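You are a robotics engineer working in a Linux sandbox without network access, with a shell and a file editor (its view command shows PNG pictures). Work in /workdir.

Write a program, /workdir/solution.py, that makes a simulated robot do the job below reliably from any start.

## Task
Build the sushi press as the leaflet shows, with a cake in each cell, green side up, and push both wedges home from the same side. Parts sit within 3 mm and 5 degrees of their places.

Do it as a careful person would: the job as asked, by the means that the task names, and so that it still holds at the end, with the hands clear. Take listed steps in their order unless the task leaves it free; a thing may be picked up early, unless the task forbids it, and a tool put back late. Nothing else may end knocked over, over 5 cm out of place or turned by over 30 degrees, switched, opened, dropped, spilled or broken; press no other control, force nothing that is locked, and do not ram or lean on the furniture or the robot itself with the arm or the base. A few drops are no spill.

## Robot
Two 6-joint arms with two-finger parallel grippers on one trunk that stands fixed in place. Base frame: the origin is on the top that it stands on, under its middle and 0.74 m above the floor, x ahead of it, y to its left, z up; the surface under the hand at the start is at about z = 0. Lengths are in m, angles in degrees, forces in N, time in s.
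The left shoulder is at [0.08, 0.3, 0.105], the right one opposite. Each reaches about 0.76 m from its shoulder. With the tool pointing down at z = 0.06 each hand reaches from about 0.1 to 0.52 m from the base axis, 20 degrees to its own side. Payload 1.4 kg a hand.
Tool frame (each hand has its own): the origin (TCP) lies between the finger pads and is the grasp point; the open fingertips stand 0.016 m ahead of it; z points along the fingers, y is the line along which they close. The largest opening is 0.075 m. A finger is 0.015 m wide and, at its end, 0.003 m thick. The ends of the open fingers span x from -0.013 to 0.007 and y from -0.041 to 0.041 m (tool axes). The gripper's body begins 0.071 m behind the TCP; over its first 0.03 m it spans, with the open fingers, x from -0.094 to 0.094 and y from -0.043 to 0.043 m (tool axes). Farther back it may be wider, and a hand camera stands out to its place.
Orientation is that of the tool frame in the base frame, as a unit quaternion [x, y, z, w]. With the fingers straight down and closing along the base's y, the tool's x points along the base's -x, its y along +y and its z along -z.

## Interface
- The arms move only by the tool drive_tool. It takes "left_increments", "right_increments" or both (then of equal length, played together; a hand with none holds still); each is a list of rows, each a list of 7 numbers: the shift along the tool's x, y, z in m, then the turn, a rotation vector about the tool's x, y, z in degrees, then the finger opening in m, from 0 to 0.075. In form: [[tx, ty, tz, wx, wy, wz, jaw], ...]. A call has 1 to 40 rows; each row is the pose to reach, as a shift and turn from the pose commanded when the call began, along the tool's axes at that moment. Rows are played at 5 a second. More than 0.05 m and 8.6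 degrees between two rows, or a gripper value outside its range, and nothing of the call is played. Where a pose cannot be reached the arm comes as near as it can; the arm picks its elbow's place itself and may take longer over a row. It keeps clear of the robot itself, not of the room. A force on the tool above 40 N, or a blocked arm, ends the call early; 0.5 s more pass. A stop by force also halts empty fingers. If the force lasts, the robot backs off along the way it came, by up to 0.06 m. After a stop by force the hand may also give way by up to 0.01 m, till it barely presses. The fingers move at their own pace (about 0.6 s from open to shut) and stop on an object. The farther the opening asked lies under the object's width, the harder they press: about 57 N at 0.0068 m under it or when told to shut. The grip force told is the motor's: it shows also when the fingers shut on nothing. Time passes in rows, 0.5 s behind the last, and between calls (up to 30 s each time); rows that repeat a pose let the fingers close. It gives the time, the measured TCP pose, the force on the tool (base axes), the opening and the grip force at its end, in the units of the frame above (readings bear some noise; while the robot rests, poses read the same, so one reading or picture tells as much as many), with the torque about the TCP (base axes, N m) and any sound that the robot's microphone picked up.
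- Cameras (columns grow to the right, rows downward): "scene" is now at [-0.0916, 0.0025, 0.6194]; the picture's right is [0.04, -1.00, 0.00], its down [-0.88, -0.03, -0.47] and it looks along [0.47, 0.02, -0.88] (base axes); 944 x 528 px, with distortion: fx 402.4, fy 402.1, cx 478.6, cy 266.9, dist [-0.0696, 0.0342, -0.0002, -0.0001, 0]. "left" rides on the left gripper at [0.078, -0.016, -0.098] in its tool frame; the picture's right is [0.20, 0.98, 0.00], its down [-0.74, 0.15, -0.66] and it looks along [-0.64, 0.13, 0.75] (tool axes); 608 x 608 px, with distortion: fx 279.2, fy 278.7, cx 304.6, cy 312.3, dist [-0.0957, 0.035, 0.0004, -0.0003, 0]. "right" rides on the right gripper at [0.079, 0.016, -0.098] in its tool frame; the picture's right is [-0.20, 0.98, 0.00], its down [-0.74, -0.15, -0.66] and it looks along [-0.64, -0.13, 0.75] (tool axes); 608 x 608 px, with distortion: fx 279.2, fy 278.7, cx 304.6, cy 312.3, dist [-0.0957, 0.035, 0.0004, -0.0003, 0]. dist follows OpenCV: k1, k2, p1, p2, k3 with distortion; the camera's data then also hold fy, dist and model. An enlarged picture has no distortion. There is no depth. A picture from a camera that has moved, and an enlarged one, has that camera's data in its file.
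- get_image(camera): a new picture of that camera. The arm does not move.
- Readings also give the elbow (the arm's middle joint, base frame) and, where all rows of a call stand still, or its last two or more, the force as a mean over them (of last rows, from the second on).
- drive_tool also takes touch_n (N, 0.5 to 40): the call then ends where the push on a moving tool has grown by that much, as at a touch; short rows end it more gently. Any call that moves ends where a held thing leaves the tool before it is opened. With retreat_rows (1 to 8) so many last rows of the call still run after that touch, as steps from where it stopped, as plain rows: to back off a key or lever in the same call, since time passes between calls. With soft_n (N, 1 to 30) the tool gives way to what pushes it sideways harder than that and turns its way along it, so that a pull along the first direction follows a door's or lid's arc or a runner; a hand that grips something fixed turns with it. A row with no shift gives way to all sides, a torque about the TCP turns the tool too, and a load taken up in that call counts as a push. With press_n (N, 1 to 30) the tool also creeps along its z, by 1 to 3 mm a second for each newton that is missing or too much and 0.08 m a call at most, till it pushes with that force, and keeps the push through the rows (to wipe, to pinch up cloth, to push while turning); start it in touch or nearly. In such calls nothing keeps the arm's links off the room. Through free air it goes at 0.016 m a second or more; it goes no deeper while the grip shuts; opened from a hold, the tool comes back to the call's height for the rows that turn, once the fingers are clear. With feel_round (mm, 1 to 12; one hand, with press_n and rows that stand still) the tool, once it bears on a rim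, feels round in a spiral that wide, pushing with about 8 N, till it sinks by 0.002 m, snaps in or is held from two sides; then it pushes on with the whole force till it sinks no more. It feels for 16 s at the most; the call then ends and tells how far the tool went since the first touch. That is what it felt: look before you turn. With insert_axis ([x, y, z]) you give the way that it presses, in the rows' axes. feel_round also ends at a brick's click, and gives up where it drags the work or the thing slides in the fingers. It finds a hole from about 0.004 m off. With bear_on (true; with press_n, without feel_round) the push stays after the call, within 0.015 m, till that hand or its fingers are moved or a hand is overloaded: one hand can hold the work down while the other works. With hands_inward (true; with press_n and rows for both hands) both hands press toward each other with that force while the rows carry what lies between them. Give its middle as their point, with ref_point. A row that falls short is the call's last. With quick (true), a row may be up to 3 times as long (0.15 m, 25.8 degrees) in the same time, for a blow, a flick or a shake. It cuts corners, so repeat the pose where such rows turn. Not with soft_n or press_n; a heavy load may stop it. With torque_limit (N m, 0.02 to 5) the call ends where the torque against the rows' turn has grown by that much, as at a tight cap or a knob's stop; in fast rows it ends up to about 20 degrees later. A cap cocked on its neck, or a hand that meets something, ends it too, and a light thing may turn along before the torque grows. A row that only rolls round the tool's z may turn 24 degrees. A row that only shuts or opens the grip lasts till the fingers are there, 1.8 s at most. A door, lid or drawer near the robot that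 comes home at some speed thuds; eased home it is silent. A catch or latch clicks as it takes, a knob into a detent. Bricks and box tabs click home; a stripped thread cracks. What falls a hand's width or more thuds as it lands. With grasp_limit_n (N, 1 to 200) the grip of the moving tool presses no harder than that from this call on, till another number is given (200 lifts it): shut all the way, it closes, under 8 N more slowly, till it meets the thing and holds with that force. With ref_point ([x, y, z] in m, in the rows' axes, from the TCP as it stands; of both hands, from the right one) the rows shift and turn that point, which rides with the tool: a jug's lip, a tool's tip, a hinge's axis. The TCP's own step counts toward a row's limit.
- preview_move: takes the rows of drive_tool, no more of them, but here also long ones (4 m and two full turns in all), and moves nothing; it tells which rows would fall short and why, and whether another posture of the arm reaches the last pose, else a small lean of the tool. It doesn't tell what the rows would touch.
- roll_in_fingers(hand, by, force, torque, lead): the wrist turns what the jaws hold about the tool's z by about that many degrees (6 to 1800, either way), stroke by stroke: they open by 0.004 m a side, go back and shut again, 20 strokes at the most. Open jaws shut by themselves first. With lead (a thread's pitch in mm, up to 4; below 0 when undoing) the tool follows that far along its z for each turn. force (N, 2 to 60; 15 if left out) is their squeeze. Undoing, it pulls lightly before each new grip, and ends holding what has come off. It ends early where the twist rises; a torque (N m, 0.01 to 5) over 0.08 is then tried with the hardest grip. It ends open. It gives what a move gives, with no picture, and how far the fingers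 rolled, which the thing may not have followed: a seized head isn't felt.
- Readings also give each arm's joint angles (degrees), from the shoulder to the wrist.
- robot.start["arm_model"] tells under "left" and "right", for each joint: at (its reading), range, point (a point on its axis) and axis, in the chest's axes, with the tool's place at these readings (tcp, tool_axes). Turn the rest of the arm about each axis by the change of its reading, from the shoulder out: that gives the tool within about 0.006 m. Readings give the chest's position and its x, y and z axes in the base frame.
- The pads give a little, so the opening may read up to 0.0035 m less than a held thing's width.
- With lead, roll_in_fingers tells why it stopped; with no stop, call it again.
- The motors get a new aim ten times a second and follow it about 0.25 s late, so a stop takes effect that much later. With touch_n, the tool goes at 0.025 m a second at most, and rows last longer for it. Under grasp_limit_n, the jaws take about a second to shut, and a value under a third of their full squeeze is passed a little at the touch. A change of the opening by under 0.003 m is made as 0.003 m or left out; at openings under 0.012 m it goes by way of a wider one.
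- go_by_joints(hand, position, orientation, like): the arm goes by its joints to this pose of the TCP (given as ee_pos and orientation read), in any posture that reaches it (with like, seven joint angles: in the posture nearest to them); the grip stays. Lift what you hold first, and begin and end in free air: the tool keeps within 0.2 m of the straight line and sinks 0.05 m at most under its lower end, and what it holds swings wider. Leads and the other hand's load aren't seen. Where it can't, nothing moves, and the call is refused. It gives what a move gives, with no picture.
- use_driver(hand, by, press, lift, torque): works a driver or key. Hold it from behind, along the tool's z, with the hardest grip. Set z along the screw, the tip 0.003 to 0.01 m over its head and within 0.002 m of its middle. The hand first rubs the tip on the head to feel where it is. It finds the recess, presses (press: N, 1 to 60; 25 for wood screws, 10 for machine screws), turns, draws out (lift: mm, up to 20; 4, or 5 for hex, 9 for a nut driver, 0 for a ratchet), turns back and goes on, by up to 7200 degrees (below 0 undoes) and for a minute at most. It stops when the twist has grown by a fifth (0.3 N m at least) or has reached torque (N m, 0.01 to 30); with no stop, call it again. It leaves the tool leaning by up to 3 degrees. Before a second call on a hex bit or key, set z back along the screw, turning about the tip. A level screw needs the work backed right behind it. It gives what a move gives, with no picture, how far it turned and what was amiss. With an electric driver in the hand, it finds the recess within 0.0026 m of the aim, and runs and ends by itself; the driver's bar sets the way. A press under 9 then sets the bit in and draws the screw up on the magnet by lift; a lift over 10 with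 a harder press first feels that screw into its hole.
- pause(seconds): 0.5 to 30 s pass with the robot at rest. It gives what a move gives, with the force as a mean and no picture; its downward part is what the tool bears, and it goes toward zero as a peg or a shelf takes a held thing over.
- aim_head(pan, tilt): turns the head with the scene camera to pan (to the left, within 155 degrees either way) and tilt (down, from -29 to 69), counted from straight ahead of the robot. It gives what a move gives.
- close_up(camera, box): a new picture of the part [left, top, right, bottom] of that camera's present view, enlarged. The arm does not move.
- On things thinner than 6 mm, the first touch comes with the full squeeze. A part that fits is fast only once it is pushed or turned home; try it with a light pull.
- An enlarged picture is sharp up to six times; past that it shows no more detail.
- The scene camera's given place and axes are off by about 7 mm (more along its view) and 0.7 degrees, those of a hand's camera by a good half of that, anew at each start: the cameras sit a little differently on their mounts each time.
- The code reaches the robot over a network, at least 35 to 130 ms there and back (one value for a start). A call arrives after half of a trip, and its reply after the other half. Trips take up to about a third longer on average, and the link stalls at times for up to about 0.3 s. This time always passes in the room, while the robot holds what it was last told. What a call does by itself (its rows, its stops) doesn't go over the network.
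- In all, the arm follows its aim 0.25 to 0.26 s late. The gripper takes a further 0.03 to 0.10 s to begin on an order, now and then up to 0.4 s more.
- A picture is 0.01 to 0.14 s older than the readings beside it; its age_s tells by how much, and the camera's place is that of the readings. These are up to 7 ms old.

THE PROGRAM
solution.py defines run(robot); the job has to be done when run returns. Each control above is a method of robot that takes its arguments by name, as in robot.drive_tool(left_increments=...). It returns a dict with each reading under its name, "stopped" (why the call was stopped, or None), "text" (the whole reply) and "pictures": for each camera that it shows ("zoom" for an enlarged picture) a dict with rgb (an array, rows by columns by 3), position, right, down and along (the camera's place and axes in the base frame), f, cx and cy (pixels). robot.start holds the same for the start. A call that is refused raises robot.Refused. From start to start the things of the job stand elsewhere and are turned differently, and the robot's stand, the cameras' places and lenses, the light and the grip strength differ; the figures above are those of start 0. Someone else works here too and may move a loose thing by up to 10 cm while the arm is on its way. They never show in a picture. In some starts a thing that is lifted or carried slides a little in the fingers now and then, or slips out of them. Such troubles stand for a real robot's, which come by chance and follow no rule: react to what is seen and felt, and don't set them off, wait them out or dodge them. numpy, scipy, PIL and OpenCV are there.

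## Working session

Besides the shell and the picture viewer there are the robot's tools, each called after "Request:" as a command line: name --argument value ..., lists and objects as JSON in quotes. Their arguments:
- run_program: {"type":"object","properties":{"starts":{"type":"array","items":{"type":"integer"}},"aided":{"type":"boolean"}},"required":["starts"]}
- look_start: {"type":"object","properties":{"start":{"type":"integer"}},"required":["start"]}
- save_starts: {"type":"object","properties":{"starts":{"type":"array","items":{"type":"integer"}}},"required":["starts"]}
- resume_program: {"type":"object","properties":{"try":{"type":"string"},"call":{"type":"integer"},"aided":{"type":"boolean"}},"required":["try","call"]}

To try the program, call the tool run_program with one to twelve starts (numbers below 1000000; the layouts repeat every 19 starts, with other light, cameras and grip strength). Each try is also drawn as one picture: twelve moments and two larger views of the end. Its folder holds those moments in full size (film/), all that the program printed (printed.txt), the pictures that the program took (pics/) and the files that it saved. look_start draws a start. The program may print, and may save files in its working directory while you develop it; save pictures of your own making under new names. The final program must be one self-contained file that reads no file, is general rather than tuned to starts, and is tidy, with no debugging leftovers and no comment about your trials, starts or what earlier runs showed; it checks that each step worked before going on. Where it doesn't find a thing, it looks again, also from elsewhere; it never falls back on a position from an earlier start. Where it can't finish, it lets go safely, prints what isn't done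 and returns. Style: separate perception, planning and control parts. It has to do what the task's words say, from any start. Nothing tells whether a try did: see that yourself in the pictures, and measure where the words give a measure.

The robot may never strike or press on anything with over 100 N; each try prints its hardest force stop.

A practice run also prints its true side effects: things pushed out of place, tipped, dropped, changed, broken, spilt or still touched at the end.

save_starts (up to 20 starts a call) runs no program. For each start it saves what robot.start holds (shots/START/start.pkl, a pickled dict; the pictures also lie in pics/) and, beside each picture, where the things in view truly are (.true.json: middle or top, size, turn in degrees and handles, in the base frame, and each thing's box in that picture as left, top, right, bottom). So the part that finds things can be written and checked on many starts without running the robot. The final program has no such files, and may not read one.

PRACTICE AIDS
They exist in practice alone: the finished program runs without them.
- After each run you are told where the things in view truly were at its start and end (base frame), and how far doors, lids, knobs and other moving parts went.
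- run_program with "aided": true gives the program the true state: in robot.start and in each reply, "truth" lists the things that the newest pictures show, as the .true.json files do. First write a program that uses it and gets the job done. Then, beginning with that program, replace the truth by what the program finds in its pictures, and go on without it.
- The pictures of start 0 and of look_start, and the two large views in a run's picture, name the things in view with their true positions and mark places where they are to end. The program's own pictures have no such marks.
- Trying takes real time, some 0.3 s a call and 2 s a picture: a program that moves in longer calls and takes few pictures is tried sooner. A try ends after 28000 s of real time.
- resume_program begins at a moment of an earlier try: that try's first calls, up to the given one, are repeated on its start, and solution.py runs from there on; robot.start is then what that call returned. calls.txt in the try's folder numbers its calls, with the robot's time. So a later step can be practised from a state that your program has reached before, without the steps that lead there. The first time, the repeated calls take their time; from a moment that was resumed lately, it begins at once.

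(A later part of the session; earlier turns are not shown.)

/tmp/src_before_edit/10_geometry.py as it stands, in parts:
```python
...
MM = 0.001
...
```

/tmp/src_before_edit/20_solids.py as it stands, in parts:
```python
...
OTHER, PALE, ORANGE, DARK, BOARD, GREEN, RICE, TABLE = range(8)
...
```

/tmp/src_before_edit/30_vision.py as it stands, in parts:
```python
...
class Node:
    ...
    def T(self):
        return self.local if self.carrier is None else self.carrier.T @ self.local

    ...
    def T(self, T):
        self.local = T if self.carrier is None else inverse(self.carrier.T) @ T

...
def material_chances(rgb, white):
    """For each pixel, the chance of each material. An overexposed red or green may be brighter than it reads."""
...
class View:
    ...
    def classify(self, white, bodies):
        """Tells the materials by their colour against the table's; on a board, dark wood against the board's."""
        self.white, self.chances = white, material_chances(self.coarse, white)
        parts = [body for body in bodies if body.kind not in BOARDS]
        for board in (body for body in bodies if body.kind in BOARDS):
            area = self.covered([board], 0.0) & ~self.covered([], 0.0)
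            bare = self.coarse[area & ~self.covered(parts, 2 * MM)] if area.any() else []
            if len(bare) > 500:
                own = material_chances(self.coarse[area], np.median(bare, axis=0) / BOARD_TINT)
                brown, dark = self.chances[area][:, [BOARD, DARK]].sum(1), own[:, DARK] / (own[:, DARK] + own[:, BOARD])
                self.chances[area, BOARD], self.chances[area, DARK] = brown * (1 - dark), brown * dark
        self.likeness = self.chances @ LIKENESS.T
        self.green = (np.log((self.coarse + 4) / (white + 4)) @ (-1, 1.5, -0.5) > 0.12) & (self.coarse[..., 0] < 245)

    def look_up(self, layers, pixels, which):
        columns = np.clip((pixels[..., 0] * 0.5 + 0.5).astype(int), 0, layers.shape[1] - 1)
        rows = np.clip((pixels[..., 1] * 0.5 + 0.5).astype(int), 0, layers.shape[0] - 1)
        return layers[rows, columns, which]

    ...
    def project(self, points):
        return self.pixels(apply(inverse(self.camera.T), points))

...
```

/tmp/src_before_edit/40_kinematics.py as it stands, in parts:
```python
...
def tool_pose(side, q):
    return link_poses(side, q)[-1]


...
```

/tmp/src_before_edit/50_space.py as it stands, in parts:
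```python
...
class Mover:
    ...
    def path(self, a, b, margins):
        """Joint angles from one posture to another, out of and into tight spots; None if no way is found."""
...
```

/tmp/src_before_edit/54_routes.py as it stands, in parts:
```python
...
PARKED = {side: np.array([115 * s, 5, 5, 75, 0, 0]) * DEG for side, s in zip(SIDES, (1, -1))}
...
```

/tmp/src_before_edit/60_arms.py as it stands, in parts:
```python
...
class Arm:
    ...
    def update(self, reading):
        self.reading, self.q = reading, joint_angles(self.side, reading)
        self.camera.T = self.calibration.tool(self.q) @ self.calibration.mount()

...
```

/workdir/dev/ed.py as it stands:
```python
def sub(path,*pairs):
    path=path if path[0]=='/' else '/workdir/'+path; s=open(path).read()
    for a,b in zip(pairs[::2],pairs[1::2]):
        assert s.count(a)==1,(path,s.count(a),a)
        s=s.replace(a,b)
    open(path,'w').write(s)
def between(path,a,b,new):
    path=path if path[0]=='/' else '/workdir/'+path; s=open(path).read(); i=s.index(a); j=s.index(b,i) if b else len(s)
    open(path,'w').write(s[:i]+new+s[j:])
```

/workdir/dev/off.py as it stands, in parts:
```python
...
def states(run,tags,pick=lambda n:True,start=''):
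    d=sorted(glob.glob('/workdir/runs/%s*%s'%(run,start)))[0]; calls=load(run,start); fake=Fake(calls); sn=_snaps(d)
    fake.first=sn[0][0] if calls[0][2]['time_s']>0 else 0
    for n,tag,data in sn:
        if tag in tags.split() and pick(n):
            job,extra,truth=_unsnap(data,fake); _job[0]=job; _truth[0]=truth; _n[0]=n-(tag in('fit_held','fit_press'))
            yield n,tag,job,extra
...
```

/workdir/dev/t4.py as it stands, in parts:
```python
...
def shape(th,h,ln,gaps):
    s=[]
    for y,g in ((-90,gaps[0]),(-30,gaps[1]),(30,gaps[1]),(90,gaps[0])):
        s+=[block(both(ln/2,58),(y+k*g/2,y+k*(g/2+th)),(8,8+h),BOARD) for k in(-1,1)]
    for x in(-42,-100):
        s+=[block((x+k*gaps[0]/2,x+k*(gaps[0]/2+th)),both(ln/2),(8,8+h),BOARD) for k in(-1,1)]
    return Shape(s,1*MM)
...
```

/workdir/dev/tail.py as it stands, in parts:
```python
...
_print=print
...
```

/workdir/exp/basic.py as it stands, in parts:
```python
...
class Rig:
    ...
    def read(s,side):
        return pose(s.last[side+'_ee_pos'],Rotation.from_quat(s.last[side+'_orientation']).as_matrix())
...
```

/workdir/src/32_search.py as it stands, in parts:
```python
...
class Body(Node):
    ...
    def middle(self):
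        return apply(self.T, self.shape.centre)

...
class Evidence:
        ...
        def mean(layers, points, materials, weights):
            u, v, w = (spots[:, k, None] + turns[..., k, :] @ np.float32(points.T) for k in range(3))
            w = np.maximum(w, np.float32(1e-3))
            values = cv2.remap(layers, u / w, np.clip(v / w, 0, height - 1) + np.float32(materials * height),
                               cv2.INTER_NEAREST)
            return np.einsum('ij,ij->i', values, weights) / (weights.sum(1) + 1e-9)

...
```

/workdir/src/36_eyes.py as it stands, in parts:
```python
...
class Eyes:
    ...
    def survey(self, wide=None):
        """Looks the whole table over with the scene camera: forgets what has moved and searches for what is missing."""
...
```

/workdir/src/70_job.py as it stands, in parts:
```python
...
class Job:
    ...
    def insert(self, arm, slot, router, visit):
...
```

View /workdir/dev/a.png

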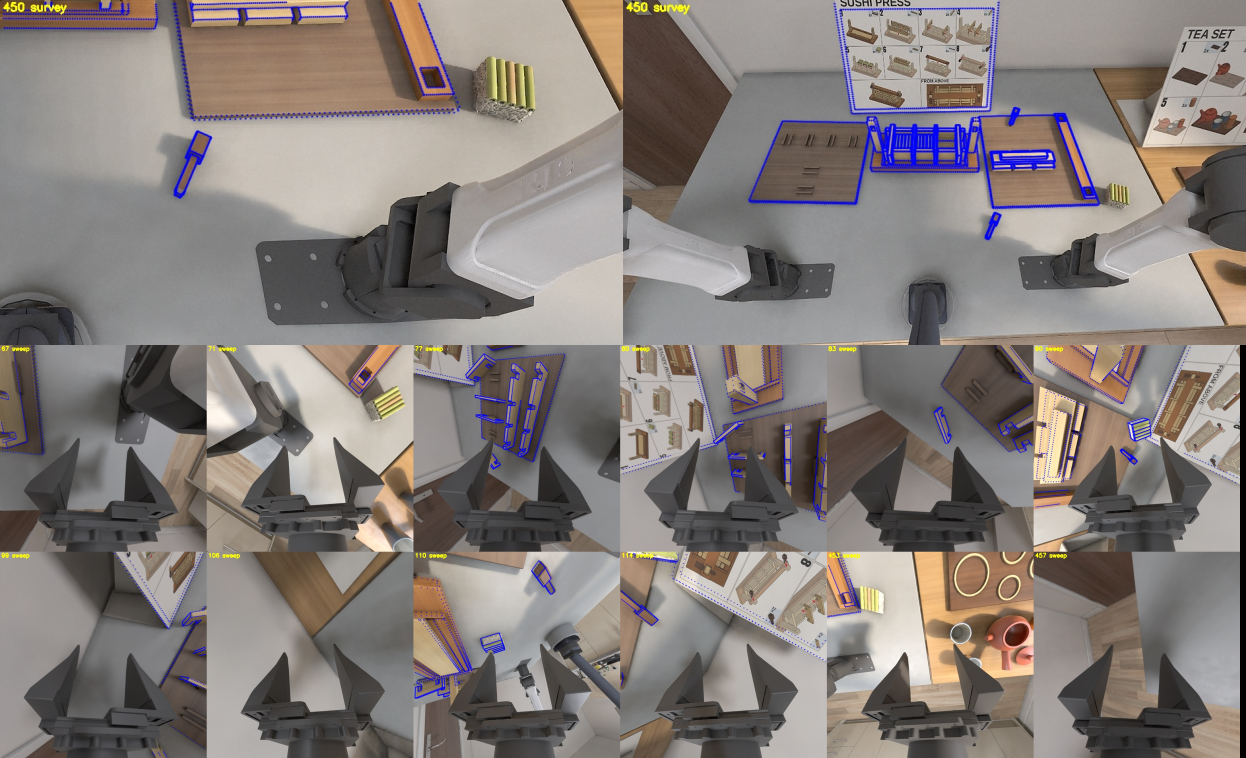

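```bash
cd /workdir && cat > /tmp/t.py <<'E'
exec(open('/workdir/dev/off.py').read())
_ex=examine
def examine(body,score,*a):
    m=body.middle(); b=_ex(body,score,*a)
    if b.kind=='cake' and m[1]<-.4: _print('examine',m/MM,'score %.2f agr %.2f q %.2f'%(score,b.agreement,b.quality),b.middle()/MM,'up',b.T[2,:3])
    return b
np.set_printoptions(precision=2)
for n,tag,job,extra in states('069','fit_seated',lambda n:425<n<446,'137'):
    last=job
job=last; _job[0]=job
for side,arm in job.arms.items(): arm.update(tool_pose(side,PARKED[side]))
_n[0]=445; _log=open('/dev/null','w'); job.eyes.survey(); v=_views[-5]
_print(job.eyes.whites)
P=np.array([.224,-.455,.029]); u=v.project(P); _print(u)
def feat(v,P,r):
    u=v.project(P)/2; c=v.coarse[int(u[1])-r:int(u[1])+r,int(u[0])-r:int(u[0])+r].reshape(-1,3); ch=v.chances[int(u[1])-r:int(u[1])+r,int(u[0])-r:int(u[0])+r].reshape(-1,8)
    l=np.log((c+4)/(v.white+4)); f=np.c_[l[:,0]-l[:,1],l[:,1]-l[:,2],l[:,1]]; return np.median(c,0),np.percentile(f,(20,50,80),axis=0).T.round(2).tolist(),ch.mean(0)
_print('cake',*feat(v,P,14)); _print('table',*feat(v,np.array([.16,-.40,0]),8)); _print('table',*feat(v,np.array([.08,-.1,0]),8)); _print('board',*feat(v,np.array([.25,-.27,0.008]),8))
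_print(OTHER,PALE,ORANGE,DARK,BOARD,GREEN,RICE,TABLE)
pal=np.array([(0,0,0),(120,220,250),(0,120,255),(40,40,120),(80,100,130),(0,255,0),(255,255,255),(130,130,130)],np.uint8)
cv2.imwrite('/workdir/dev/a.png',np.hstack([cv2.resize(v.rgb[...,::-1],v.chances.shape[1::-1]),pal[v.chances.argmax(-1)]]))
E
python /tmp/t.py 2>&1 | tail -20
```

```text
examine [ 271.15 -437.23   22.3 ] score 0.48 agr 0.09 q 0.19 [ 271.56 -433.46   22.18] up [-1.  0. -0.]
examine [ 232.59 -507.17   22.3 ] score 0.48 agr 0.01 q 0.13 [ 235.06 -506.54   22.34] up [-1. -0. -0.]
examine [ 252.68 -505.89   24.6 ] score 0.47 agr 0.03 q 0.14 [ 252.99 -507.23   24.65] up [-0.  1. -0.]
examine [ 228.24 -506.05   24.6 ] score 0.46 agr 0.01 q 0.12 [ 228.53 -506.05   24.61] up [-0.  1.  0.]
examine [ 256.84 -507.41   22.3 ] score 0.45 agr 0.04 q 0.14 [ 259.52 -507.6    22.39] up [-1.  0. -0.]
examine [ 277.43 -518.83   14.83] score 0.44 agr 0.14 q 0.21 [ 278.1  -517.2    14.78] up [ 0. -0. -1.]
examine [ 297.14 -453.15   14.83] score 0.43 agr 0.02 q 0.12 [ 296.74 -453.09   14.82] up [-0. -0. -1.]
examine [ 225.78 -456.87   14.83] score 0.41 agr 0.08 q 0.16 [ 225.64 -453.84   14.74] up [-0. -0.  1.]
examine [ 267.94 -455.22   22.3 ] score 0.40 agr 0.04 q 0.13 [ 267.97 -455.09   22.3 ] up [-1.  0. -0.]
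examine [ 270.88 -463.81   24.6 ] score 0.39 agr 0.01 q 0.11 [ 272.01 -462.62   24.59] up [ 0.  1. -0.]
examine [ 215.64 -462.9    14.83] score 0.35 agr 0.07 q 0.14 [ 221.13 -459.9    14.86] up [-0. -0.  1.]
examine [ 243.17 -456.71   14.83] score 0.34 agr 0.05 q 0.12 [ 242.48 -455.6    14.75] up [-0.  0.  1.]
examine [ 217.36 -457.27   14.83] score 0.34 agr 0.21 q 0.24 [ 219.89 -455.85   14.8 ] up [ 0. -0.  1.]
{'scene': [array([119.08, 119.61, 119.88], dtype=float32), array([118.45, 119.18, 119.61], dtype=float32)], 'left': [array([133.53, 133.33, 135.82], dtype=float32), array([106.29, 105.1 , 105.98], dtype=float32), array([98.51, 98.52, 99.6 ], dtype=float32)], 'right': [array([121.91, 124.16, 126.55], dtype=float32), array([123.57, 125.12, 126.49], dtype=float32), array([136.39, 138.82, 140.48], dtype=float32)]}
[778.08 124.85]
cake [134.21 119.39  62.14] [[0.03, 0.08, 0.19], [0.56, 0.67, 0.8], [-0.47, -0.0, 0.35]] [0.21 0.11 0.   0.   0.   0.67 0.01 0.  ]
table [173.28 162.79 149.6 ] [[0.06, 0.06, 0.07], [0.08, 0.08, 0.09], [0.29, 0.3, 0.31]] [0.01 0.01 0.   0.   0.01 0.01 0.93 0.03]
table [114.2  114.3  114.62] [[0.0, 0.0, 0.01], [-0.01, -0.0, 0.01], [-0.05, -0.04, -0.04]] [0.   0.   0.   0.   0.   0.   0.06 0.94]
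board [135.32 103.04  79.96] [[0.26, 0.27, 0.28], [0.24, 0.25, 0.25], [-0.17, -0.14, -0.11]] [0.03 0.02 0.57 0.27 0.09 0.01 0.01 0.  ]
0 1 2 3 4 5 6 7
```

View /workdir/dev/a.png

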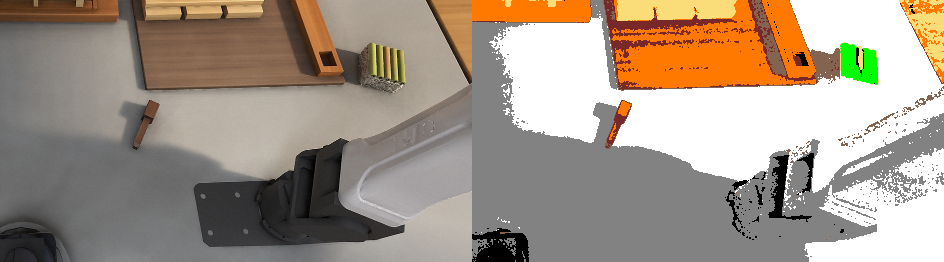

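```bash
cd /workdir && cp -r src /tmp/src_068 && python - <<'E'
import sys; sys.path.insert(0,'dev')
from ed import *
sub('src/30_vision.py',
"""        self.white, self.chances = white, material_chances(self.coarse, white)
""","""        self.white, self.chances = white, material_chances(self.coarse, white)
        sunlit_table = self.chances[..., RICE] * self.plain_areas()
        self.chances[..., RICE] -= sunlit_table
        self.chances[..., TABLE] += sunlit_table
""",
"""    def look_up(self, layers, pixels, which):
""","""    def plain_areas(self):
        \"\"\"The coarse pixels of areas without grain. In the sun the table has the colour of rice, but it is plain.\"\"\"
        window = np.ones((2 * int(np.clip(2.5 * MM * self.focal[0] / abs(self.camera.T[2, 3]), 2, 10)) + 1,) * 2)
        plain = cv2.morphologyEx(np.log(self.coarse[..., 1] + 4), cv2.MORPH_GRADIENT, window) < 0.1
        return cv2.dilate(plain.astype(np.uint8), window)

    def look_up(self, layers, pixels, which):
""")
E
python /tmp/t.py 2>&1 | grep examine | head -8
```

```text
examine [ 225.87 -464.24   22.3 ] score 0.56 agr 0.10 q 0.21 [ 226.58 -462.69   22.26] up [-1.  0. -0.]
examine [ 197.37 -425.51   22.3 ] score 0.53 agr 0.15 q 0.24 [ 199.52 -424.97   22.98] up [-1.   -0.05  0.05]
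examine [ 239.86 -455.18   24.6 ] score 0.53 agr 0.08 q 0.19 [ 237.85 -457.5    24.63] up [0. 1. 0.]
examine [ 226.53 -454.54   14.83] score 0.52 agr 0.11 q 0.21 [ 227.27 -454.     14.83] up [-0. -0.  1.]
examine [ 223.79 -463.87   24.6 ] score 0.52 agr 0.08 q 0.19 [ 222.82 -462.69   24.55] up [-0.  1. -0.]
examine [ 222.06 -462.68   14.83] score 0.51 agr 0.09 q 0.19 [ 221.88 -461.17   14.75] up [-0. -0.  1.]
examine [ 197.13 -442.76   22.3 ] score 0.48 agr 0.11 q 0.20 [ 199.2  -440.98   22.3 ] up [-1. -0.  0.]
examine [ 197.71 -426.27   14.83] score 0.47 agr 0.11 q 0.20 [ 196.99 -426.43   14.8 ] up [ 0. -0. -1.]
```

View /workdir/dev/a.png

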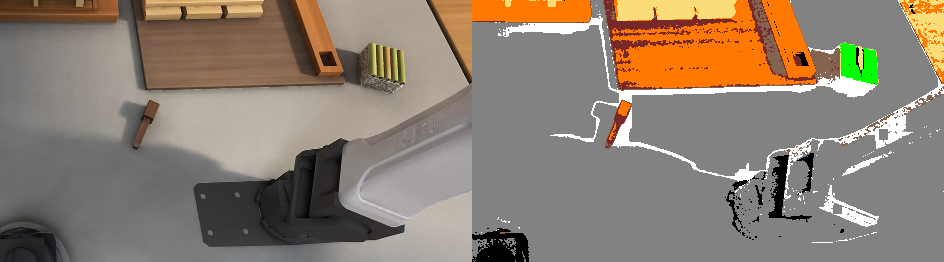

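```bash
cd /workdir; ls; ls src; wc -l src/*.py solution.py; diff -r src /tmp/src_068; cmp solution.py final_068.txt; cat /tmp/t.py
```

```text
dev
dev.txt
exp
final_068.txt
mk.sh
old
pics
runs
shots
solution.py
src
start0
10_geometry.py
20_solids.py
22_robot_shapes.py
24_shapes.py
30_vision.py
32_search.py
34_world.py
36_eyes.py
40_kinematics.py
50_space.py
52_grips.py
54_routes.py
56_handover.py
60_arms.py
70_job.py
   107 src/10_geometry.py
   131 src/20_solids.py
    42 src/22_robot_shapes.py
   117 src/24_shapes.py
   481 src/30_vision.py
   302 src/32_search.py
   147 src/34_world.py
   417 src/36_eyes.py
   139 src/40_kinematics.py
   201 src/50_space.py
   104 src/52_grips.py
   363 src/54_routes.py
    90 src/56_handover.py
   175 src/60_arms.py
   576 src/70_job.py
  3383 solution.py
  6775 total
diff -r src/30_vision.py /tmp/src_068/30_vision.py
106,108d105
<         sunlit_table = self.chances[..., RICE] * self.plain_areas()
<         self.chances[..., RICE] -= sunlit_table
<         self.chances[..., TABLE] += sunlit_table
119,124d115
< 
<     def plain_areas(self):
<         """The coarse pixels of areas without grain. In the sun the table has the colour of rice, but it is plain."""
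<         window = np.ones((2 * int(np.clip(2.5 * MM * self.focal[0] / abs(self.camera.T[2, 3]), 2, 10)) + 1,) * 2)
<         plain = cv2.morphologyEx(np.log(self.coarse[..., 1] + 4), cv2.MORPH_GRADIENT, window) < 0.1
<         return cv2.dilate(plain.astype(np.uint8), window)
exec(open('/workdir/dev/off.py').read())
_ex=examine
def examine(body,score,*a):
    m=body.middle(); b=_ex(body,score,*a)
    if b.kind=='cake' and m[1]<-.4: _print('examine',m/MM,'score %.2f agr %.2f q %.2f'%(score,b.agreement,b.quality),b.middle()/MM,'up',b.T[2,:3])
    return b
np.set_printoptions(precision=2)
for n,tag,job,extra in states('069','fit_seated',lambda n:425<n<446,'137'):
    last=job
job=last; _job[0]=job
for side,arm in job.arms.items(): arm.update(tool_pose(side,PARKED[side]))
_n[0]=445; _log=open('/dev/null','w'); job.eyes.survey(); v=_views[-5]
_print(job.eyes.whites)
P=np.array([.224,-.455,.029]); u=v.project(P); _print(u)
def feat(v,P,r):
    u=v.project(P)/2; c=v.coarse[int(u[1])-r:int(u[1])+r,int(u[0])-r:int(u[0])+r].reshape(-1,3); ch=v.chances[int(u[1])-r:int(u[1])+r,int(u[0])-r:int(u[0])+r].reshape(-1,8)
    l=np.log((c+4)/(v.white+4)); f=np.c_[l[:,0]-l[:,1],l[:,1]-l[:,2],l[:,1]]; return np.median(c,0),np.percentile(f,(20,50,80),axis=0).T.round(2).tolist(),ch.mean(0)
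_print('cake',*feat(v,P,14)); _print('table',*feat(v,np.array([.16,-.40,0]),8)); _print('table',*feat(v,np.array([.08,-.1,0]),8)); _print('board',*feat(v,np.array([.25,-.27,0.008]),8))
_print(OTHER,PALE,ORANGE,DARK,BOARD,GREEN,RICE,TABLE)
pal=np.array([(0,0,0),(120,220,250),(0,120,255),(40,40,120),(80,100,130),(0,255,0),(255,255,255),(130,130,130)],np.uint8)
cv2.imwrite('/workdir/dev/a.png',np.hstack([cv2.resize(v.rgb[...,::-1],v.chances.shape[1::-1]),pal[v.chances.argmax(-1)]]))
```

```bash
cd /workdir; cat src/30_vision.py
```

```text
# ======================================================================================
# Perception: pictures, and fitting shapes to their edges
# ======================================================================================
class Node:
    """Something whose pose is estimated: a camera, or a body with a shape. It may ride on another node."""

    def __init__(self, local, shape=None, carrier=None):
        self.local, self.shape, self.carrier = local, shape, carrier

    @property
    def T(self):
        return self.local if self.carrier is None else self.carrier.T @ self.local

    @T.setter
    def T(self, T):
        self.local = T if self.carrier is None else inverse(self.carrier.T) @ T

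    def ride_on(self, carrier):
        T = self.T
        self.carrier = carrier
        self.T = T


def told_pose(picture):
    u, _, vt = np.linalg.svd(np.column_stack([picture['right'], picture['down'], picture['along']]))
    return pose(picture['position'], u @ vt)


# Colour of each material against the table's: mean, deviation and correlations of log(R/G), log(G/B) and log(G).
# Pale wood looks warmer in the shade of other wood.
COLOURS = ((PALE, 1.0, (0.16, 0.30, 0.05), (0.027, 0.038, 0.27), (0.84, -0.65, -0.49)),
           (PALE, 0.3, (0.26, 0.44, -0.4), (0.04, 0.07, 0.35), (0.8, -0.55, -0.55)),
           (ORANGE, 1.0, (0.40, 0.44, -0.53), (0.05, 0.08, 0.27), (0.87, -0.22, -0.2)),
           (DARK, 1.0, (0.29, 0.22, -0.9), (0.062, 0.087, 0.33), (0.91, -0.61, -0.63)),
           (BOARD, 1.0, (0.18, 0.14, -0.61), (0.028, 0.039, 0.24), (0.82, -0.53, -0.53)),
           (GREEN, 1.0, (0.0, 0.49, 0.02), (0.046, 0.1, 0.18), (-0.23, -0.29, -0.37)),
           (GREEN, 0.2, (0.05, 0.68, -0.6), (0.05, 0.13, 0.35), (0.0, -0.3, -0.4)),
           (RICE, 1.0, (0.045, 0.067, -0.1), (0.037, 0.051, 0.3), (0.91, -0.65, -0.71)),
           (TABLE, 1.0, (0.0, 0.0, -0.05), (0.018, 0.02, 0.17), (0.67, -0.45, -0.4)))
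BOARD_TINT = np.exp(np.array([0.18, 0, -0.14]) - 0.61)
MISTAKEN_FOR = {OTHER: dict.fromkeys(range(8), 1.0), PALE: {RICE: 0.3}, ORANGE: {DARK: 0.7, BOARD: 0.4},
                DARK: {ORANGE: 0.6, BOARD: 0.6, OTHER: 0.4}, BOARD: {DARK: 0.6, RICE: 0.4}, GREEN: {PALE: 0.4},
                RICE: {TABLE: 0.9, OTHER: 0.5}, TABLE: {RICE: 0.9}}
LIKENESS = np.array([[1.0 if a == b else MISTAKEN_FOR[a].get(b, 0.0) for b in range(8)] for a in range(8)], np.float32)
# How little the colour of a polished material says in a camera that may face the window.
GLOSS = np.array([{DARK: 0.55, ORANGE: 0.25}.get(material, 0.0) for material in range(8)])


def material_chances(rgb, white):
    """For each pixel, the chance of each material. An overexposed red or green may be brighter than it reads."""
    logs = np.log((rgb + 4) / (white + 4)).astype(np.float32)
    features = logs @ np.array([[1, 0, 0], [-1, 1, 1], [0, -1, 0]], np.float32)
    clipped = (rgb > (242, 242, 999)) & (rgb[..., 2:] < 228)
    density = np.zeros(rgb.shape[:-1] + (8,), np.float32)
    density[..., OTHER] = 2.0
    for material, weight, mean, deviation, (a, b, c) in COLOURS:
        covariance = np.outer(deviation, deviation) * [[1, a, b], [a, 1, c], [b, c, 1]]
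        root = np.linalg.inv(np.linalg.cholesky(covariance + np.diag([0.01, 0.01, 0.1]) ** 2))
        errors = features - np.float32(mean)
        least = -0.8 * np.broadcast_to(np.float32(deviation), errors.shape)
        errors[clipped] = np.maximum(errors[clipped], least[clipped])
        squares = ((errors @ root.T.astype(np.float32)) ** 2).sum(-1)
        density[..., material] += weight * np.linalg.det(root) * (1 + squares / 4) ** -3.5
    return density / density.sum(-1, keepdims=True)


NEAREST = 0.02


def cut_at_camera(corners):
    """Corners for the part of a convex solid that lies well in front of the camera."""
    front, back = corners[corners[:, 2] > NEAREST, None], corners[corners[:, 2] <= NEAREST]
    cuts = back + (front - back) * (NEAREST - back[:, 2:]) / (front[..., 2:] - back[:, 2:])
    return np.vstack([front[:, 0], cuts.reshape(-1, 3)])


class View:
    """An enlarged picture, the camera node that took it, and the parts of the robot that hid things in it."""

    def __init__(self, picture, camera, screens, slack, glare=False):
        self.camera, self.screens, self.slack, self.glare = camera, list(screens), slack, glare
        self.focal = np.full(2, float(picture['f']))
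        self.middle = np.array([picture['cx'], picture['cy']], float) - 0.5
        self.rgb = np.ascontiguousarray(picture['rgb'][..., :3])
        self.size = np.array(self.rgb.shape[1::-1])
        self.smooth = cv2.GaussianBlur(self.rgb.astype(np.float32), (0, 0), 0.7)
        self.coarse = cv2.GaussianBlur(self.smooth, (0, 0), 0.8)[::2, ::2]
        self.white = self.chances = self.likeness = self.green = None

    def table_colour(self):
        """The table's colour: the least warm of the larger areas in front of the robot. None if too little shows."""
        rows, columns = np.indices(self.coarse.shape[:2])
        spots = self.on_level(2 * np.stack([columns, rows], -1), 0.0)
        near = (np.abs(spots[..., 0] - 0.27) < 0.2) & (np.abs(spots[..., 1]) < 0.4) & ~self.covered([], 10 * MM)
        colours = self.coarse[near & (self.coarse[..., 1] > 50)]
        if len(colours) < 2000:
            return None
        warmth = np.log(colours[:, 0] / np.maximum(colours[:, 2], 1))
        return np.median(colours[warmth < np.percentile(warmth, 10) + 0.12], axis=0)

    def classify(self, white, bodies):
        """Tells the materials by their colour against the table's; on a board, dark wood against the board's."""
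        self.white, self.chances = white, material_chances(self.coarse, white)
        sunlit_table = self.chances[..., RICE] * self.plain_areas()
        self.chances[..., RICE] -= sunlit_table
        self.chances[..., TABLE] += sunlit_table
        parts = [body for body in bodies if body.kind not in BOARDS]
        for board in (body for body in bodies if body.kind in BOARDS):
            area = self.covered([board], 0.0) & ~self.covered([], 0.0)
            bare = self.coarse[area & ~self.covered(parts, 2 * MM)] if area.any() else []
            if len(bare) > 500:
                own = material_chances(self.coarse[area], np.median(bare, axis=0) / BOARD_TINT)
                brown, dark = self.chances[area][:, [BOARD, DARK]].sum(1), own[:, DARK] / (own[:, DARK] + own[:, BOARD])
                self.chances[area, BOARD], self.chances[area, DARK] = brown * (1 - dark), brown * dark
        self.likeness = self.chances @ LIKENESS.T
        self.green = (np.log((self.coarse + 4) / (white + 4)) @ (-1, 1.5, -0.5) > 0.12) & (self.coarse[..., 0] < 245)

    def plain_areas(self):
        """The coarse pixels of areas without grain. In the sun the table has the colour of rice, but it is plain."""
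        window = np.ones((2 * int(np.clip(2.5 * MM * self.focal[0] / abs(self.camera.T[2, 3]), 2, 10)) + 1,) * 2)
        plain = cv2.morphologyEx(np.log(self.coarse[..., 1] + 4), cv2.MORPH_GRADIENT, window) < 0.1
        return cv2.dilate(plain.astype(np.uint8), window)

    def look_up(self, layers, pixels, which):
        columns = np.clip((pixels[..., 0] * 0.5 + 0.5).astype(int), 0, layers.shape[1] - 1)
        rows = np.clip((pixels[..., 1] * 0.5 + 0.5).astype(int), 0, layers.shape[0] - 1)
        return layers[rows, columns, which]

    def covered(self, bodies, margin):
        """The coarse pixels that the robot or these bodies cover."""
        mask, back = np.zeros(self.coarse.shape[:2], np.uint8), inverse(self.camera.T)
        for node, grow in [(b, margin) for b in bodies] + [(s, margin + self.slack) for s in self.screens]:
            for solid in node.shape.solids:
                local = apply(back @ node.T, solid.corners)
                if local[:, 2].max() > NEAREST:
                    local = cut_at_camera(local)
                    outline = cv2.convexHull(np.clip(self.pixels(local) / 2, -2e4, 2e4).round().astype(np.int32))
                    cv2.fillConvexPoly(mask, outline, 1)
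                    cv2.polylines(mask, [outline], True, 1,
                                  int(np.clip(grow * self.focal[0] / local[:, 2].mean(), 1, 100)))
        return mask > 0

    def pixels(self, local):
        return local[..., :2] / np.maximum(local[..., 2:], 1e-3) * self.focal + self.middle

    def project(self, points):
        return self.pixels(apply(inverse(self.camera.T), points))

    def inside(self, pixels, border=3):
        return ((pixels > border) & (pixels < self.size - 1 - border)).all(-1)

    def shows(self, body):
        return self.inside(self.project(apply(body.T, body.shape.points[::8]))).any()

    def rays(self, pixels):
        flat = (np.asarray(pixels, float) - self.middle) / self.focal
        return np.concatenate([flat, np.ones_like(flat[..., :1])], -1) @ self.camera.T[:3, :3].T

    def on_level(self, pixels, height):
        rays, eye = self.rays(pixels), self.camera.T[:3, 3]
        return eye + rays * ((height - eye[2]) / np.minimum(rays[..., 2:], -1e-3))

    def unhidden(self, points, bodies):
        eye = self.camera.T[:3, 3]
        seen = in_sight(eye, points, bodies, -0.1 * MM)
        seen[seen] = in_sight(eye, points[seen], self.screens, self.slack)
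        return seen

    def materials_toward(self, points, bodies):
        """The material of the first body that each ray through the points meets."""
        nearest, materials = np.full(len(points), np.inf), np.full(len(points), TABLE)
        for body in in_the_way(bodies, self.camera.T[:3, 3], points):
            share, which = body.shape.entry(body.T, self.camera.T[:3, 3], points)
            materials = np.where(share < nearest, body.shape.materials[which], materials)
            nearest = np.minimum(share, nearest)
        return materials

    def green_match(self, bodies):
        """How much of the green that the picture or the bodies show is common to both."""
        rows, columns = np.nonzero(~self.covered([], 0.0)[::3, ::3])
        pixels = 6.0 * np.c_[columns, rows]
        expected = self.materials_toward(self.camera.T[:3, 3] + self.rays(pixels), bodies) == GREEN
        seen = self.green[3 * rows, 3 * columns]
        return (expected & seen).sum() / ((expected | seen).sum() + 1)

    def grain_of(self, cake):
        """The points of a cake's rice that show here, in its own frame, and the pattern of its grains at them."""
        rows, columns = np.nonzero(~self.covered([], 2 * MM)[::2, ::2])
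        eye, rays = self.camera.T[:3, 3], self.rays(4.0 * np.c_[columns, rows])
        reach, which = cake.shape.entry(cake.T, eye, eye + rays)
        rice = np.isfinite(reach) & (cake.shape.materials[which] == RICE)
        points = apply(inverse(cake.T), eye + rays[rice] * reach[rice, None])
        return (points, self._grains(cake, points, np.zeros((1, 2)))[0]) if rice.sum() > 100 else None

    def grain_match(self, cake):
        """How well the grains once seen on a cake show again at its pose, give or take a millimetre."""
        if cake.grain is None:
            return 0.0
        points, pattern = cake.grain
        shifts = np.array(list(itertools.product(np.arange(-2, 3) / 2, repeat=2)))
        return float((self._grains(cake, points, shifts) @ pattern).max())

    def _grains(self, cake, points, shifts):
        grey = np.log(self.smooth.mean(-1) + 4)
        scale = self.focal[0] * MM / np.linalg.norm(cake.middle() - self.camera.T[:3, 3])
        fine, broad = (cv2.GaussianBlur(grey, (0, 0), width * scale) for width in (0.4, 1.3))
        patterns = np.tanh(sample(fine - broad, self.project(apply(cake.T, points)) + scale * shifts[:, None]) / 0.04)
        patterns -= patterns.mean(1, keepdims=True)
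        return patterns / (np.linalg.norm(patterns, axis=1, keepdims=True) + 1e-6)


def in_the_way(nodes, eye, points):
    """The nodes that the rays from the eye through the points may meet."""
    if not len(points) or not nodes:
        return []
    rays = (points - eye) / np.linalg.norm(points - eye, axis=1, keepdims=True)
    centres = np.array([apply(node.T, node.shape.centre) for node in nodes]) - eye
    reach = np.array([node.shape.radius for node in nodes]) + 6 * MM
    met = (centres ** 2).sum(1) - np.maximum((rays @ centres.T).max(0), 0) ** 2 < reach ** 2
    return [node for node, near in zip(nodes, met) if near]


def in_sight(eye, points, nodes, grow):
    """Which points the nodes, grown by that much, leave in sight of the eye."""
    seen = np.ones(len(points), bool)
    for node in in_the_way(nodes, eye, points):
        seen[seen] = node.shape.entry(node.T, eye, points[seen], grow)[0] > 1
    return seen


def sample(image, pixels):
    grid = pixels.reshape(len(pixels), -1, 2).astype(np.float32)
    values = cv2.remap(image, grid, None, cv2.INTER_LINEAR, borderMode=cv2.BORDER_REPLICATE)
    return values.reshape(*pixels.shape[:-1], *image.shape[2:])


EDGE_RADIUS = 0.6 * MM


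class Trace:
    """The visible edge points of one body in one view, and the picture's edges near them."""

    def __init__(self, view, body, bodies, most=700):
        self.view, self.body = view, body
        shape, T = body.shape, inverse(view.camera.T) @ body.T
        local = apply(T, shape.points)
        rays = local / np.linalg.norm(local, axis=1, keepdims=True)
        facing = -np.einsum('nki,ni->nk', shape.normals @ T[:3, :3].T, rays)
        end_on = np.abs(((shape.tangents @ T[:3, :3].T) * rays).sum(1)) > 0.97
        shown = (facing.max(1) > 0) & ~end_on & ~(shape.blunt & (facing.min(1) > 0))
        keep = np.nonzero((local[:, 2] > NEAREST) & view.inside(view.pixels(local)) & shown)[0]
        keep = keep[::max(1, len(keep) // (2 * most))]
        keep = keep[view.unhidden(apply(body.T, shape.points[keep]), bodies)]
        self.index = keep[::max(1, round(len(keep) / most))]
        self.facing = facing[self.index]
        self.points = self._rounded(rays[self.index] @ T[:3, :3])
        self.grain = float(np.clip(0.35 * MM * view.focal[0] / np.median(local[:, 2]), 1.0, 2.5))
        if len(self.index):
            self._expect(bodies)

    def _rounded(self, rays):
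        """Where the edges show, as they are a little rounded: outlines where the rays graze them, creases midway."""
        shape = self.body.shape
        normals, tangents = shape.normals[self.index], shape.tangents[self.index]
        outward, grazed = normals.sum(1), np.cross(tangents, rays)
        shown = np.where(self.facing.min(1, keepdims=True) < 0,
                         grazed * (grazed * outward).sum(1, keepdims=True), outward)
        shown /= np.linalg.norm(shown, axis=1, keepdims=True) + 1e-12
        axis = outward / np.maximum(1 + (normals[:, 0] * normals[:, 1]).sum(1, keepdims=True), 0.5)
        return shape.points[self.index] + EDGE_RADIUS * shape.convex[self.index, None] * (shown - axis)

    def _frame(self):
        """Each point's pixel, the edge's direction there and its pixels to the mm."""
        view, T = self.view, inverse(self.view.camera.T) @ self.body.T
        origin = view.pixels(apply(T, self.points))
        along = view.pixels(apply(T, self.points + MM * self.body.shape.tangents[self.index])) - origin
        scale = np.linalg.norm(along, axis=1, keepdims=True)
        return origin, along / scale, scale

    def _expect(self, bodies):
        """What should show on the inner and on the outer side of each point."""
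        view, shape, rows = self.view, self.body.shape, np.arange(len(self.index))
        origin, along, _ = self._frame()
        front, across = self.facing.argmax(1), along[:, ::-1] * (1, -1)
        inward = view.project(apply(self.body.T, self.points + MM * shape.flanks[self.index, front])) - origin
        self.inward = np.sign((inward * across).sum(1))
        self.inner = shape.flank_materials[self.index][rows, front]
        beside = view.camera.T[:3, 3] + view.rays(origin - 3 * self.inward[:, None] * across)
        self.alike = view.materials_toward(beside, bodies) == self.inner

    def _colour_weights(self, grid):
        """How well the colours on both sides of each place across the edge suit it."""
        step, material = 3 * self.inward[:, None, None] * self.across[:, None], self.inner[:, None]
        inner = self.view.look_up(self.view.likeness, grid + step, material)
        outer = np.where(self.alike[:, None], self.view.look_up(self.view.likeness, grid - step, material),
                         1 - 0.85 * self.view.look_up(self.view.chances, grid - step, material))
        least = 0.15 + self.view.glare * GLOSS[material]
        return least + (1 - least) * inner * outer

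    def measure(self, reach):
        """Looks across each edge point, that many pixels both ways."""
        view = self.view
        self.origin, along, scale = self._frame()
        self.across = along[:, ::-1] * (1, -1)
        steps = np.arange(-reach - 2, reach + 3)
        grid = self.origin[:, None] + steps[:, None] * self.across[:, None]
        aside = (np.clip(0.8 * scale, 1.0, 3.0) * along)[:, None]
        rows = [sample(view.smooth, grid + k * aside) for k in (-1, 0, 1)]
        profile = sum(rows) / 3
        slope = np.linalg.norm(profile[:, 2:] - profile[:, :-2], axis=2) / 2
        drift = np.linalg.norm(rows[2] - rows[0], axis=2)[:, 1:-1] / (2 * np.linalg.norm(aside, axis=2))
        contrast = np.maximum(slope - drift, 0) / (profile[:, 1:-1].mean(2) + 40)
        before, here, after = slope[:, :-2], slope[:, 1:-1], slope[:, 2:]
        strength = np.where((here >= before) & (here > after), contrast[:, 1:-1], 0)
        self.strength = strength ** 2 / (strength ** 2 + 0.025 ** 2) * self._colour_weights(grid[:, 2:-2])
        self.offsets = steps[2:-2] + np.clip((after - before) / np.maximum(2 * (2 * here - before - after), 1e-6),
                                             -0.5, 0.5)
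        best = np.argsort(-self.strength, axis=1)[:, :6]
        self.peak_strength = np.take_along_axis(self.strength, best, 1)
        self.peak_offsets = np.take_along_axis(self.offsets, best, 1)

    def linearise(self):
        """How far each point has moved across its edge, and how that changes with the pose of each node concerned."""
        view, body = self.view, self.body
        T = inverse(view.camera.T) @ body.T
        local = apply(T, self.points)
        gone = ((view.pixels(local) - self.origin) * self.across).sum(1)
        g = self.across * view.focal / local[:, 2:]
        g = np.c_[g, -(g * local[:, :2]).sum(1) / local[:, 2]]
        h = g @ T[:3, :3]
        slopes = {body: np.c_[h, np.cross(self.points, h)], view.camera: -np.c_[g, np.cross(local, g)]}
        if body.carrier is not None:
            slopes[body.carrier] = slopes.get(body.carrier, 0) + slopes[body] @ adjoint(inverse(body.local))
        return gone, slopes

    def weights(self):
        """What each point counts. The edges of a cake's stalks may show one upon another, and then count once."""
        if self.body.kind != 'cake':
            return np.ones(len(self.index))
        spacing = 2 * np.median(self._frame()[2])
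        return 1 / np.maximum(1 - np.linalg.norm(self.origin[:, None] - self.origin, axis=2) / spacing, 0).sum(1)

    def pull(self, gone, width):
        """The offset to the likely edge of each point, and how far it is to be trusted."""
        gaps = self.peak_offsets - gone[:, None]
        weights = self.peak_strength * np.exp(-0.5 * (gaps / (width * self.grain)) ** 2)
        total = weights.sum(1)
        return (weights * gaps).sum(1) / np.maximum(total, 1e-9), total / (total + 0.15), weights.max(1)


def spread(shifts, turns, about=None):
    """The covariance of a pose from deviations (mm, degrees) along and round the axes of a frame given in its own."""
    C = np.diag(np.r_[np.broadcast_to(shifts, 3) * MM, np.broadcast_to(turns, 3) * DEG] ** 2)
    return C if about is None else adjoint(about) @ C @ adjoint(about).T


def adjoint(T):
    A = np.kron(np.eye(2), T[:3, :3])
    A[:3, 3:] = skew(T[:3, 3]) @ T[:3, :3]
    return A


class Prior:
    """What is known of a node's pose beforehand."""

    def __init__(self, node, covariance, mean=None):
        self.node, self.covariance, self.weight = node, covariance, np.linalg.inv(covariance)
        self.mean = node.T if mean is None else mean

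    def error(self):
        return to_twist(inverse(self.mean) @ self.node.T)

    def cost(self):
        return float(self.error() @ self.weight @ self.error())


def noise(trace):
    """The deviation of one edge point in pixels, widened because neighbours err alike."""
    depth = np.linalg.norm(trace.view.camera.T[:3, 3] - trace.body.T[:3, 3])
    return (1.2 + 0.4 * MM * trace.view.focal[0] / max(depth, 0.1)) * max(1.0, len(trace.index) / 150) ** 0.5


def adjust(traces, priors, widths):
    """Moves the nodes that have a prior till the edges fit; gives each node's covariance."""
    span = {prior.node: slice(6 * i, 6 * i + 6) for i, prior in enumerate(priors)}
    for width in widths:
        A, b = np.zeros((6 * len(span),) * 2), np.zeros(6 * len(span))
        for trace in traces:
            gone, slopes = trace.linearise()
            gap, trust, _ = trace.pull(gone, width)
            for node in span.keys() & slopes.keys():
                weighted = slopes[node].T * trust / (noise(trace) ** 2 + width ** 2)
                b[span[node]] += weighted @ gap
                for other in span.keys() & slopes.keys():
                    A[span[node], span[other]] += weighted @ slopes[other]
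        for prior in priors:
            A[span[prior.node], span[prior.node]] += prior.weight
            b[span[prior.node]] -= prior.weight @ prior.error()
        step = np.linalg.solve(A, b)
        for node, part in span.items():
            node.T = node.T @ from_twist(step[part])
    C = np.linalg.inv(A)
    return {node: C[part, part] for node, part in span.items()}


def trace_all(pairs, bodies, reach, most=700):
    traces = [Trace(view, body, bodies, most) for view, body in pairs if view.shows(body)]
    traces = [trace for trace in traces if len(trace.index) >= 6]
    for trace in traces:
        trace.measure(round(reach * trace.grain))
    return traces


def agreement(traces, width=1.2):
    """The share of the edge points that lie on an edge of the picture, and their number."""
    if not traces:
        return 0.0, 0
    hits = np.concatenate([trace.pull(trace.linearise()[0], width)[2] / trace.body.shape.crispness for trace in traces])
    weights = np.concatenate([trace.weights() for trace in traces])
    return float(hits @ weights / weights.sum()), round(weights.sum())


def support(share, number):
    """How many more edge points agree than would by chance. This tells poses apart that have most edges in common."""
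    return (share - 0.3) * number


def refine(pairs, bodies, priors, reach=6):
    """Fits from a good start. Pairs are (view, body); bodies are all that may hide others."""
    traces = trace_all(pairs, bodies, reach)
    covariances = adjust(traces, priors, [reach / 2, reach / 3, 1.5, 1.5, 1.2, 1.2, 1.0, 1.0])
    return traces, covariances


def proposals(pairs, bodies, prior, count):
    """The likeliest distinct poses of one node within its prior."""
    node, root = prior.node, np.linalg.cholesky(prior.covariance)
    traces = trace_all(pairs, bodies, 1, max(60, 360 // len(pairs)))
    if not traces:
        return [node.T]
    J = np.vstack([trace.linearise()[1][node] for trace in traces]) @ root
    reach = int(np.clip(2.8 * np.percentile(np.linalg.norm(J, axis=1), 80), 6, 90))
    for trace in traces:
        trace.measure(reach)
    strength = np.vstack([t.strength for t in traces])
    padded, rows = np.pad(strength, ((0, 0), (1, 1))), np.arange(len(J))
    rng = np.random.default_rng(0)
    draws = rng.normal(size=(2500, 6)) * rng.uniform(0.3, 1.4, (2500, 1))
    width = max(reach / 12, 1.5)
    while True:
        falloff = -0.35 * (np.arange(-int(2 * width), int(2 * width) + 1)[None] / width) ** 2
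        field = np.maximum(ndimage.grey_dilation(padded, structure=falloff), 0).astype(np.float32)
        columns = np.clip(np.rint(draws @ J.T).astype(int) + reach + 1, 0, 2 * reach + 2)
        score = field[rows, columns].mean(1) - 0.003 * (draws ** 2).sum(1)
        kept = []
        for i in np.argsort(-score)[:400]:
            if all(np.abs(J[::7] @ (draws[i] - k)).mean() > max(0.6 * width, 1.5) for k in kept):
                kept.append(draws[i])
            if len(kept) == 16:
                break
        if width <= 1.5:
            return [node.T @ from_twist(root @ k) for k in kept[:count]]
        jitter = np.linalg.cholesky(np.linalg.inv(J.T @ J / len(J) / (0.5 * width) ** 2 + 6 * np.eye(6)))
        draws = np.repeat(kept, 80, 0)
        draws += rng.normal(size=draws.shape) @ jitter.T * rng.uniform(0, 1.3, (len(draws), 1))
        width = max(width / 1.7, 1.5)


def locate(pairs, bodies, prior, count=3):
    """Finds one node within its prior; gives the agreement, the number of edge points and the covariance."""
    node, results = prior.node, []
    for T in proposals(pairs, bodies, prior, count):
        node.T = T
        refine(pairs, bodies, [prior], 7)
        traces, covariances = refine(pairs, bodies, [prior], 4)
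        share, number = agreement(traces)
        results.append((share - 0.002 * prior.cost(), share, number, covariances[node], node.T))
    _, share, number, covariance, node.T = max(results, key=lambda r: r[0])
    return share, number, covariance
```

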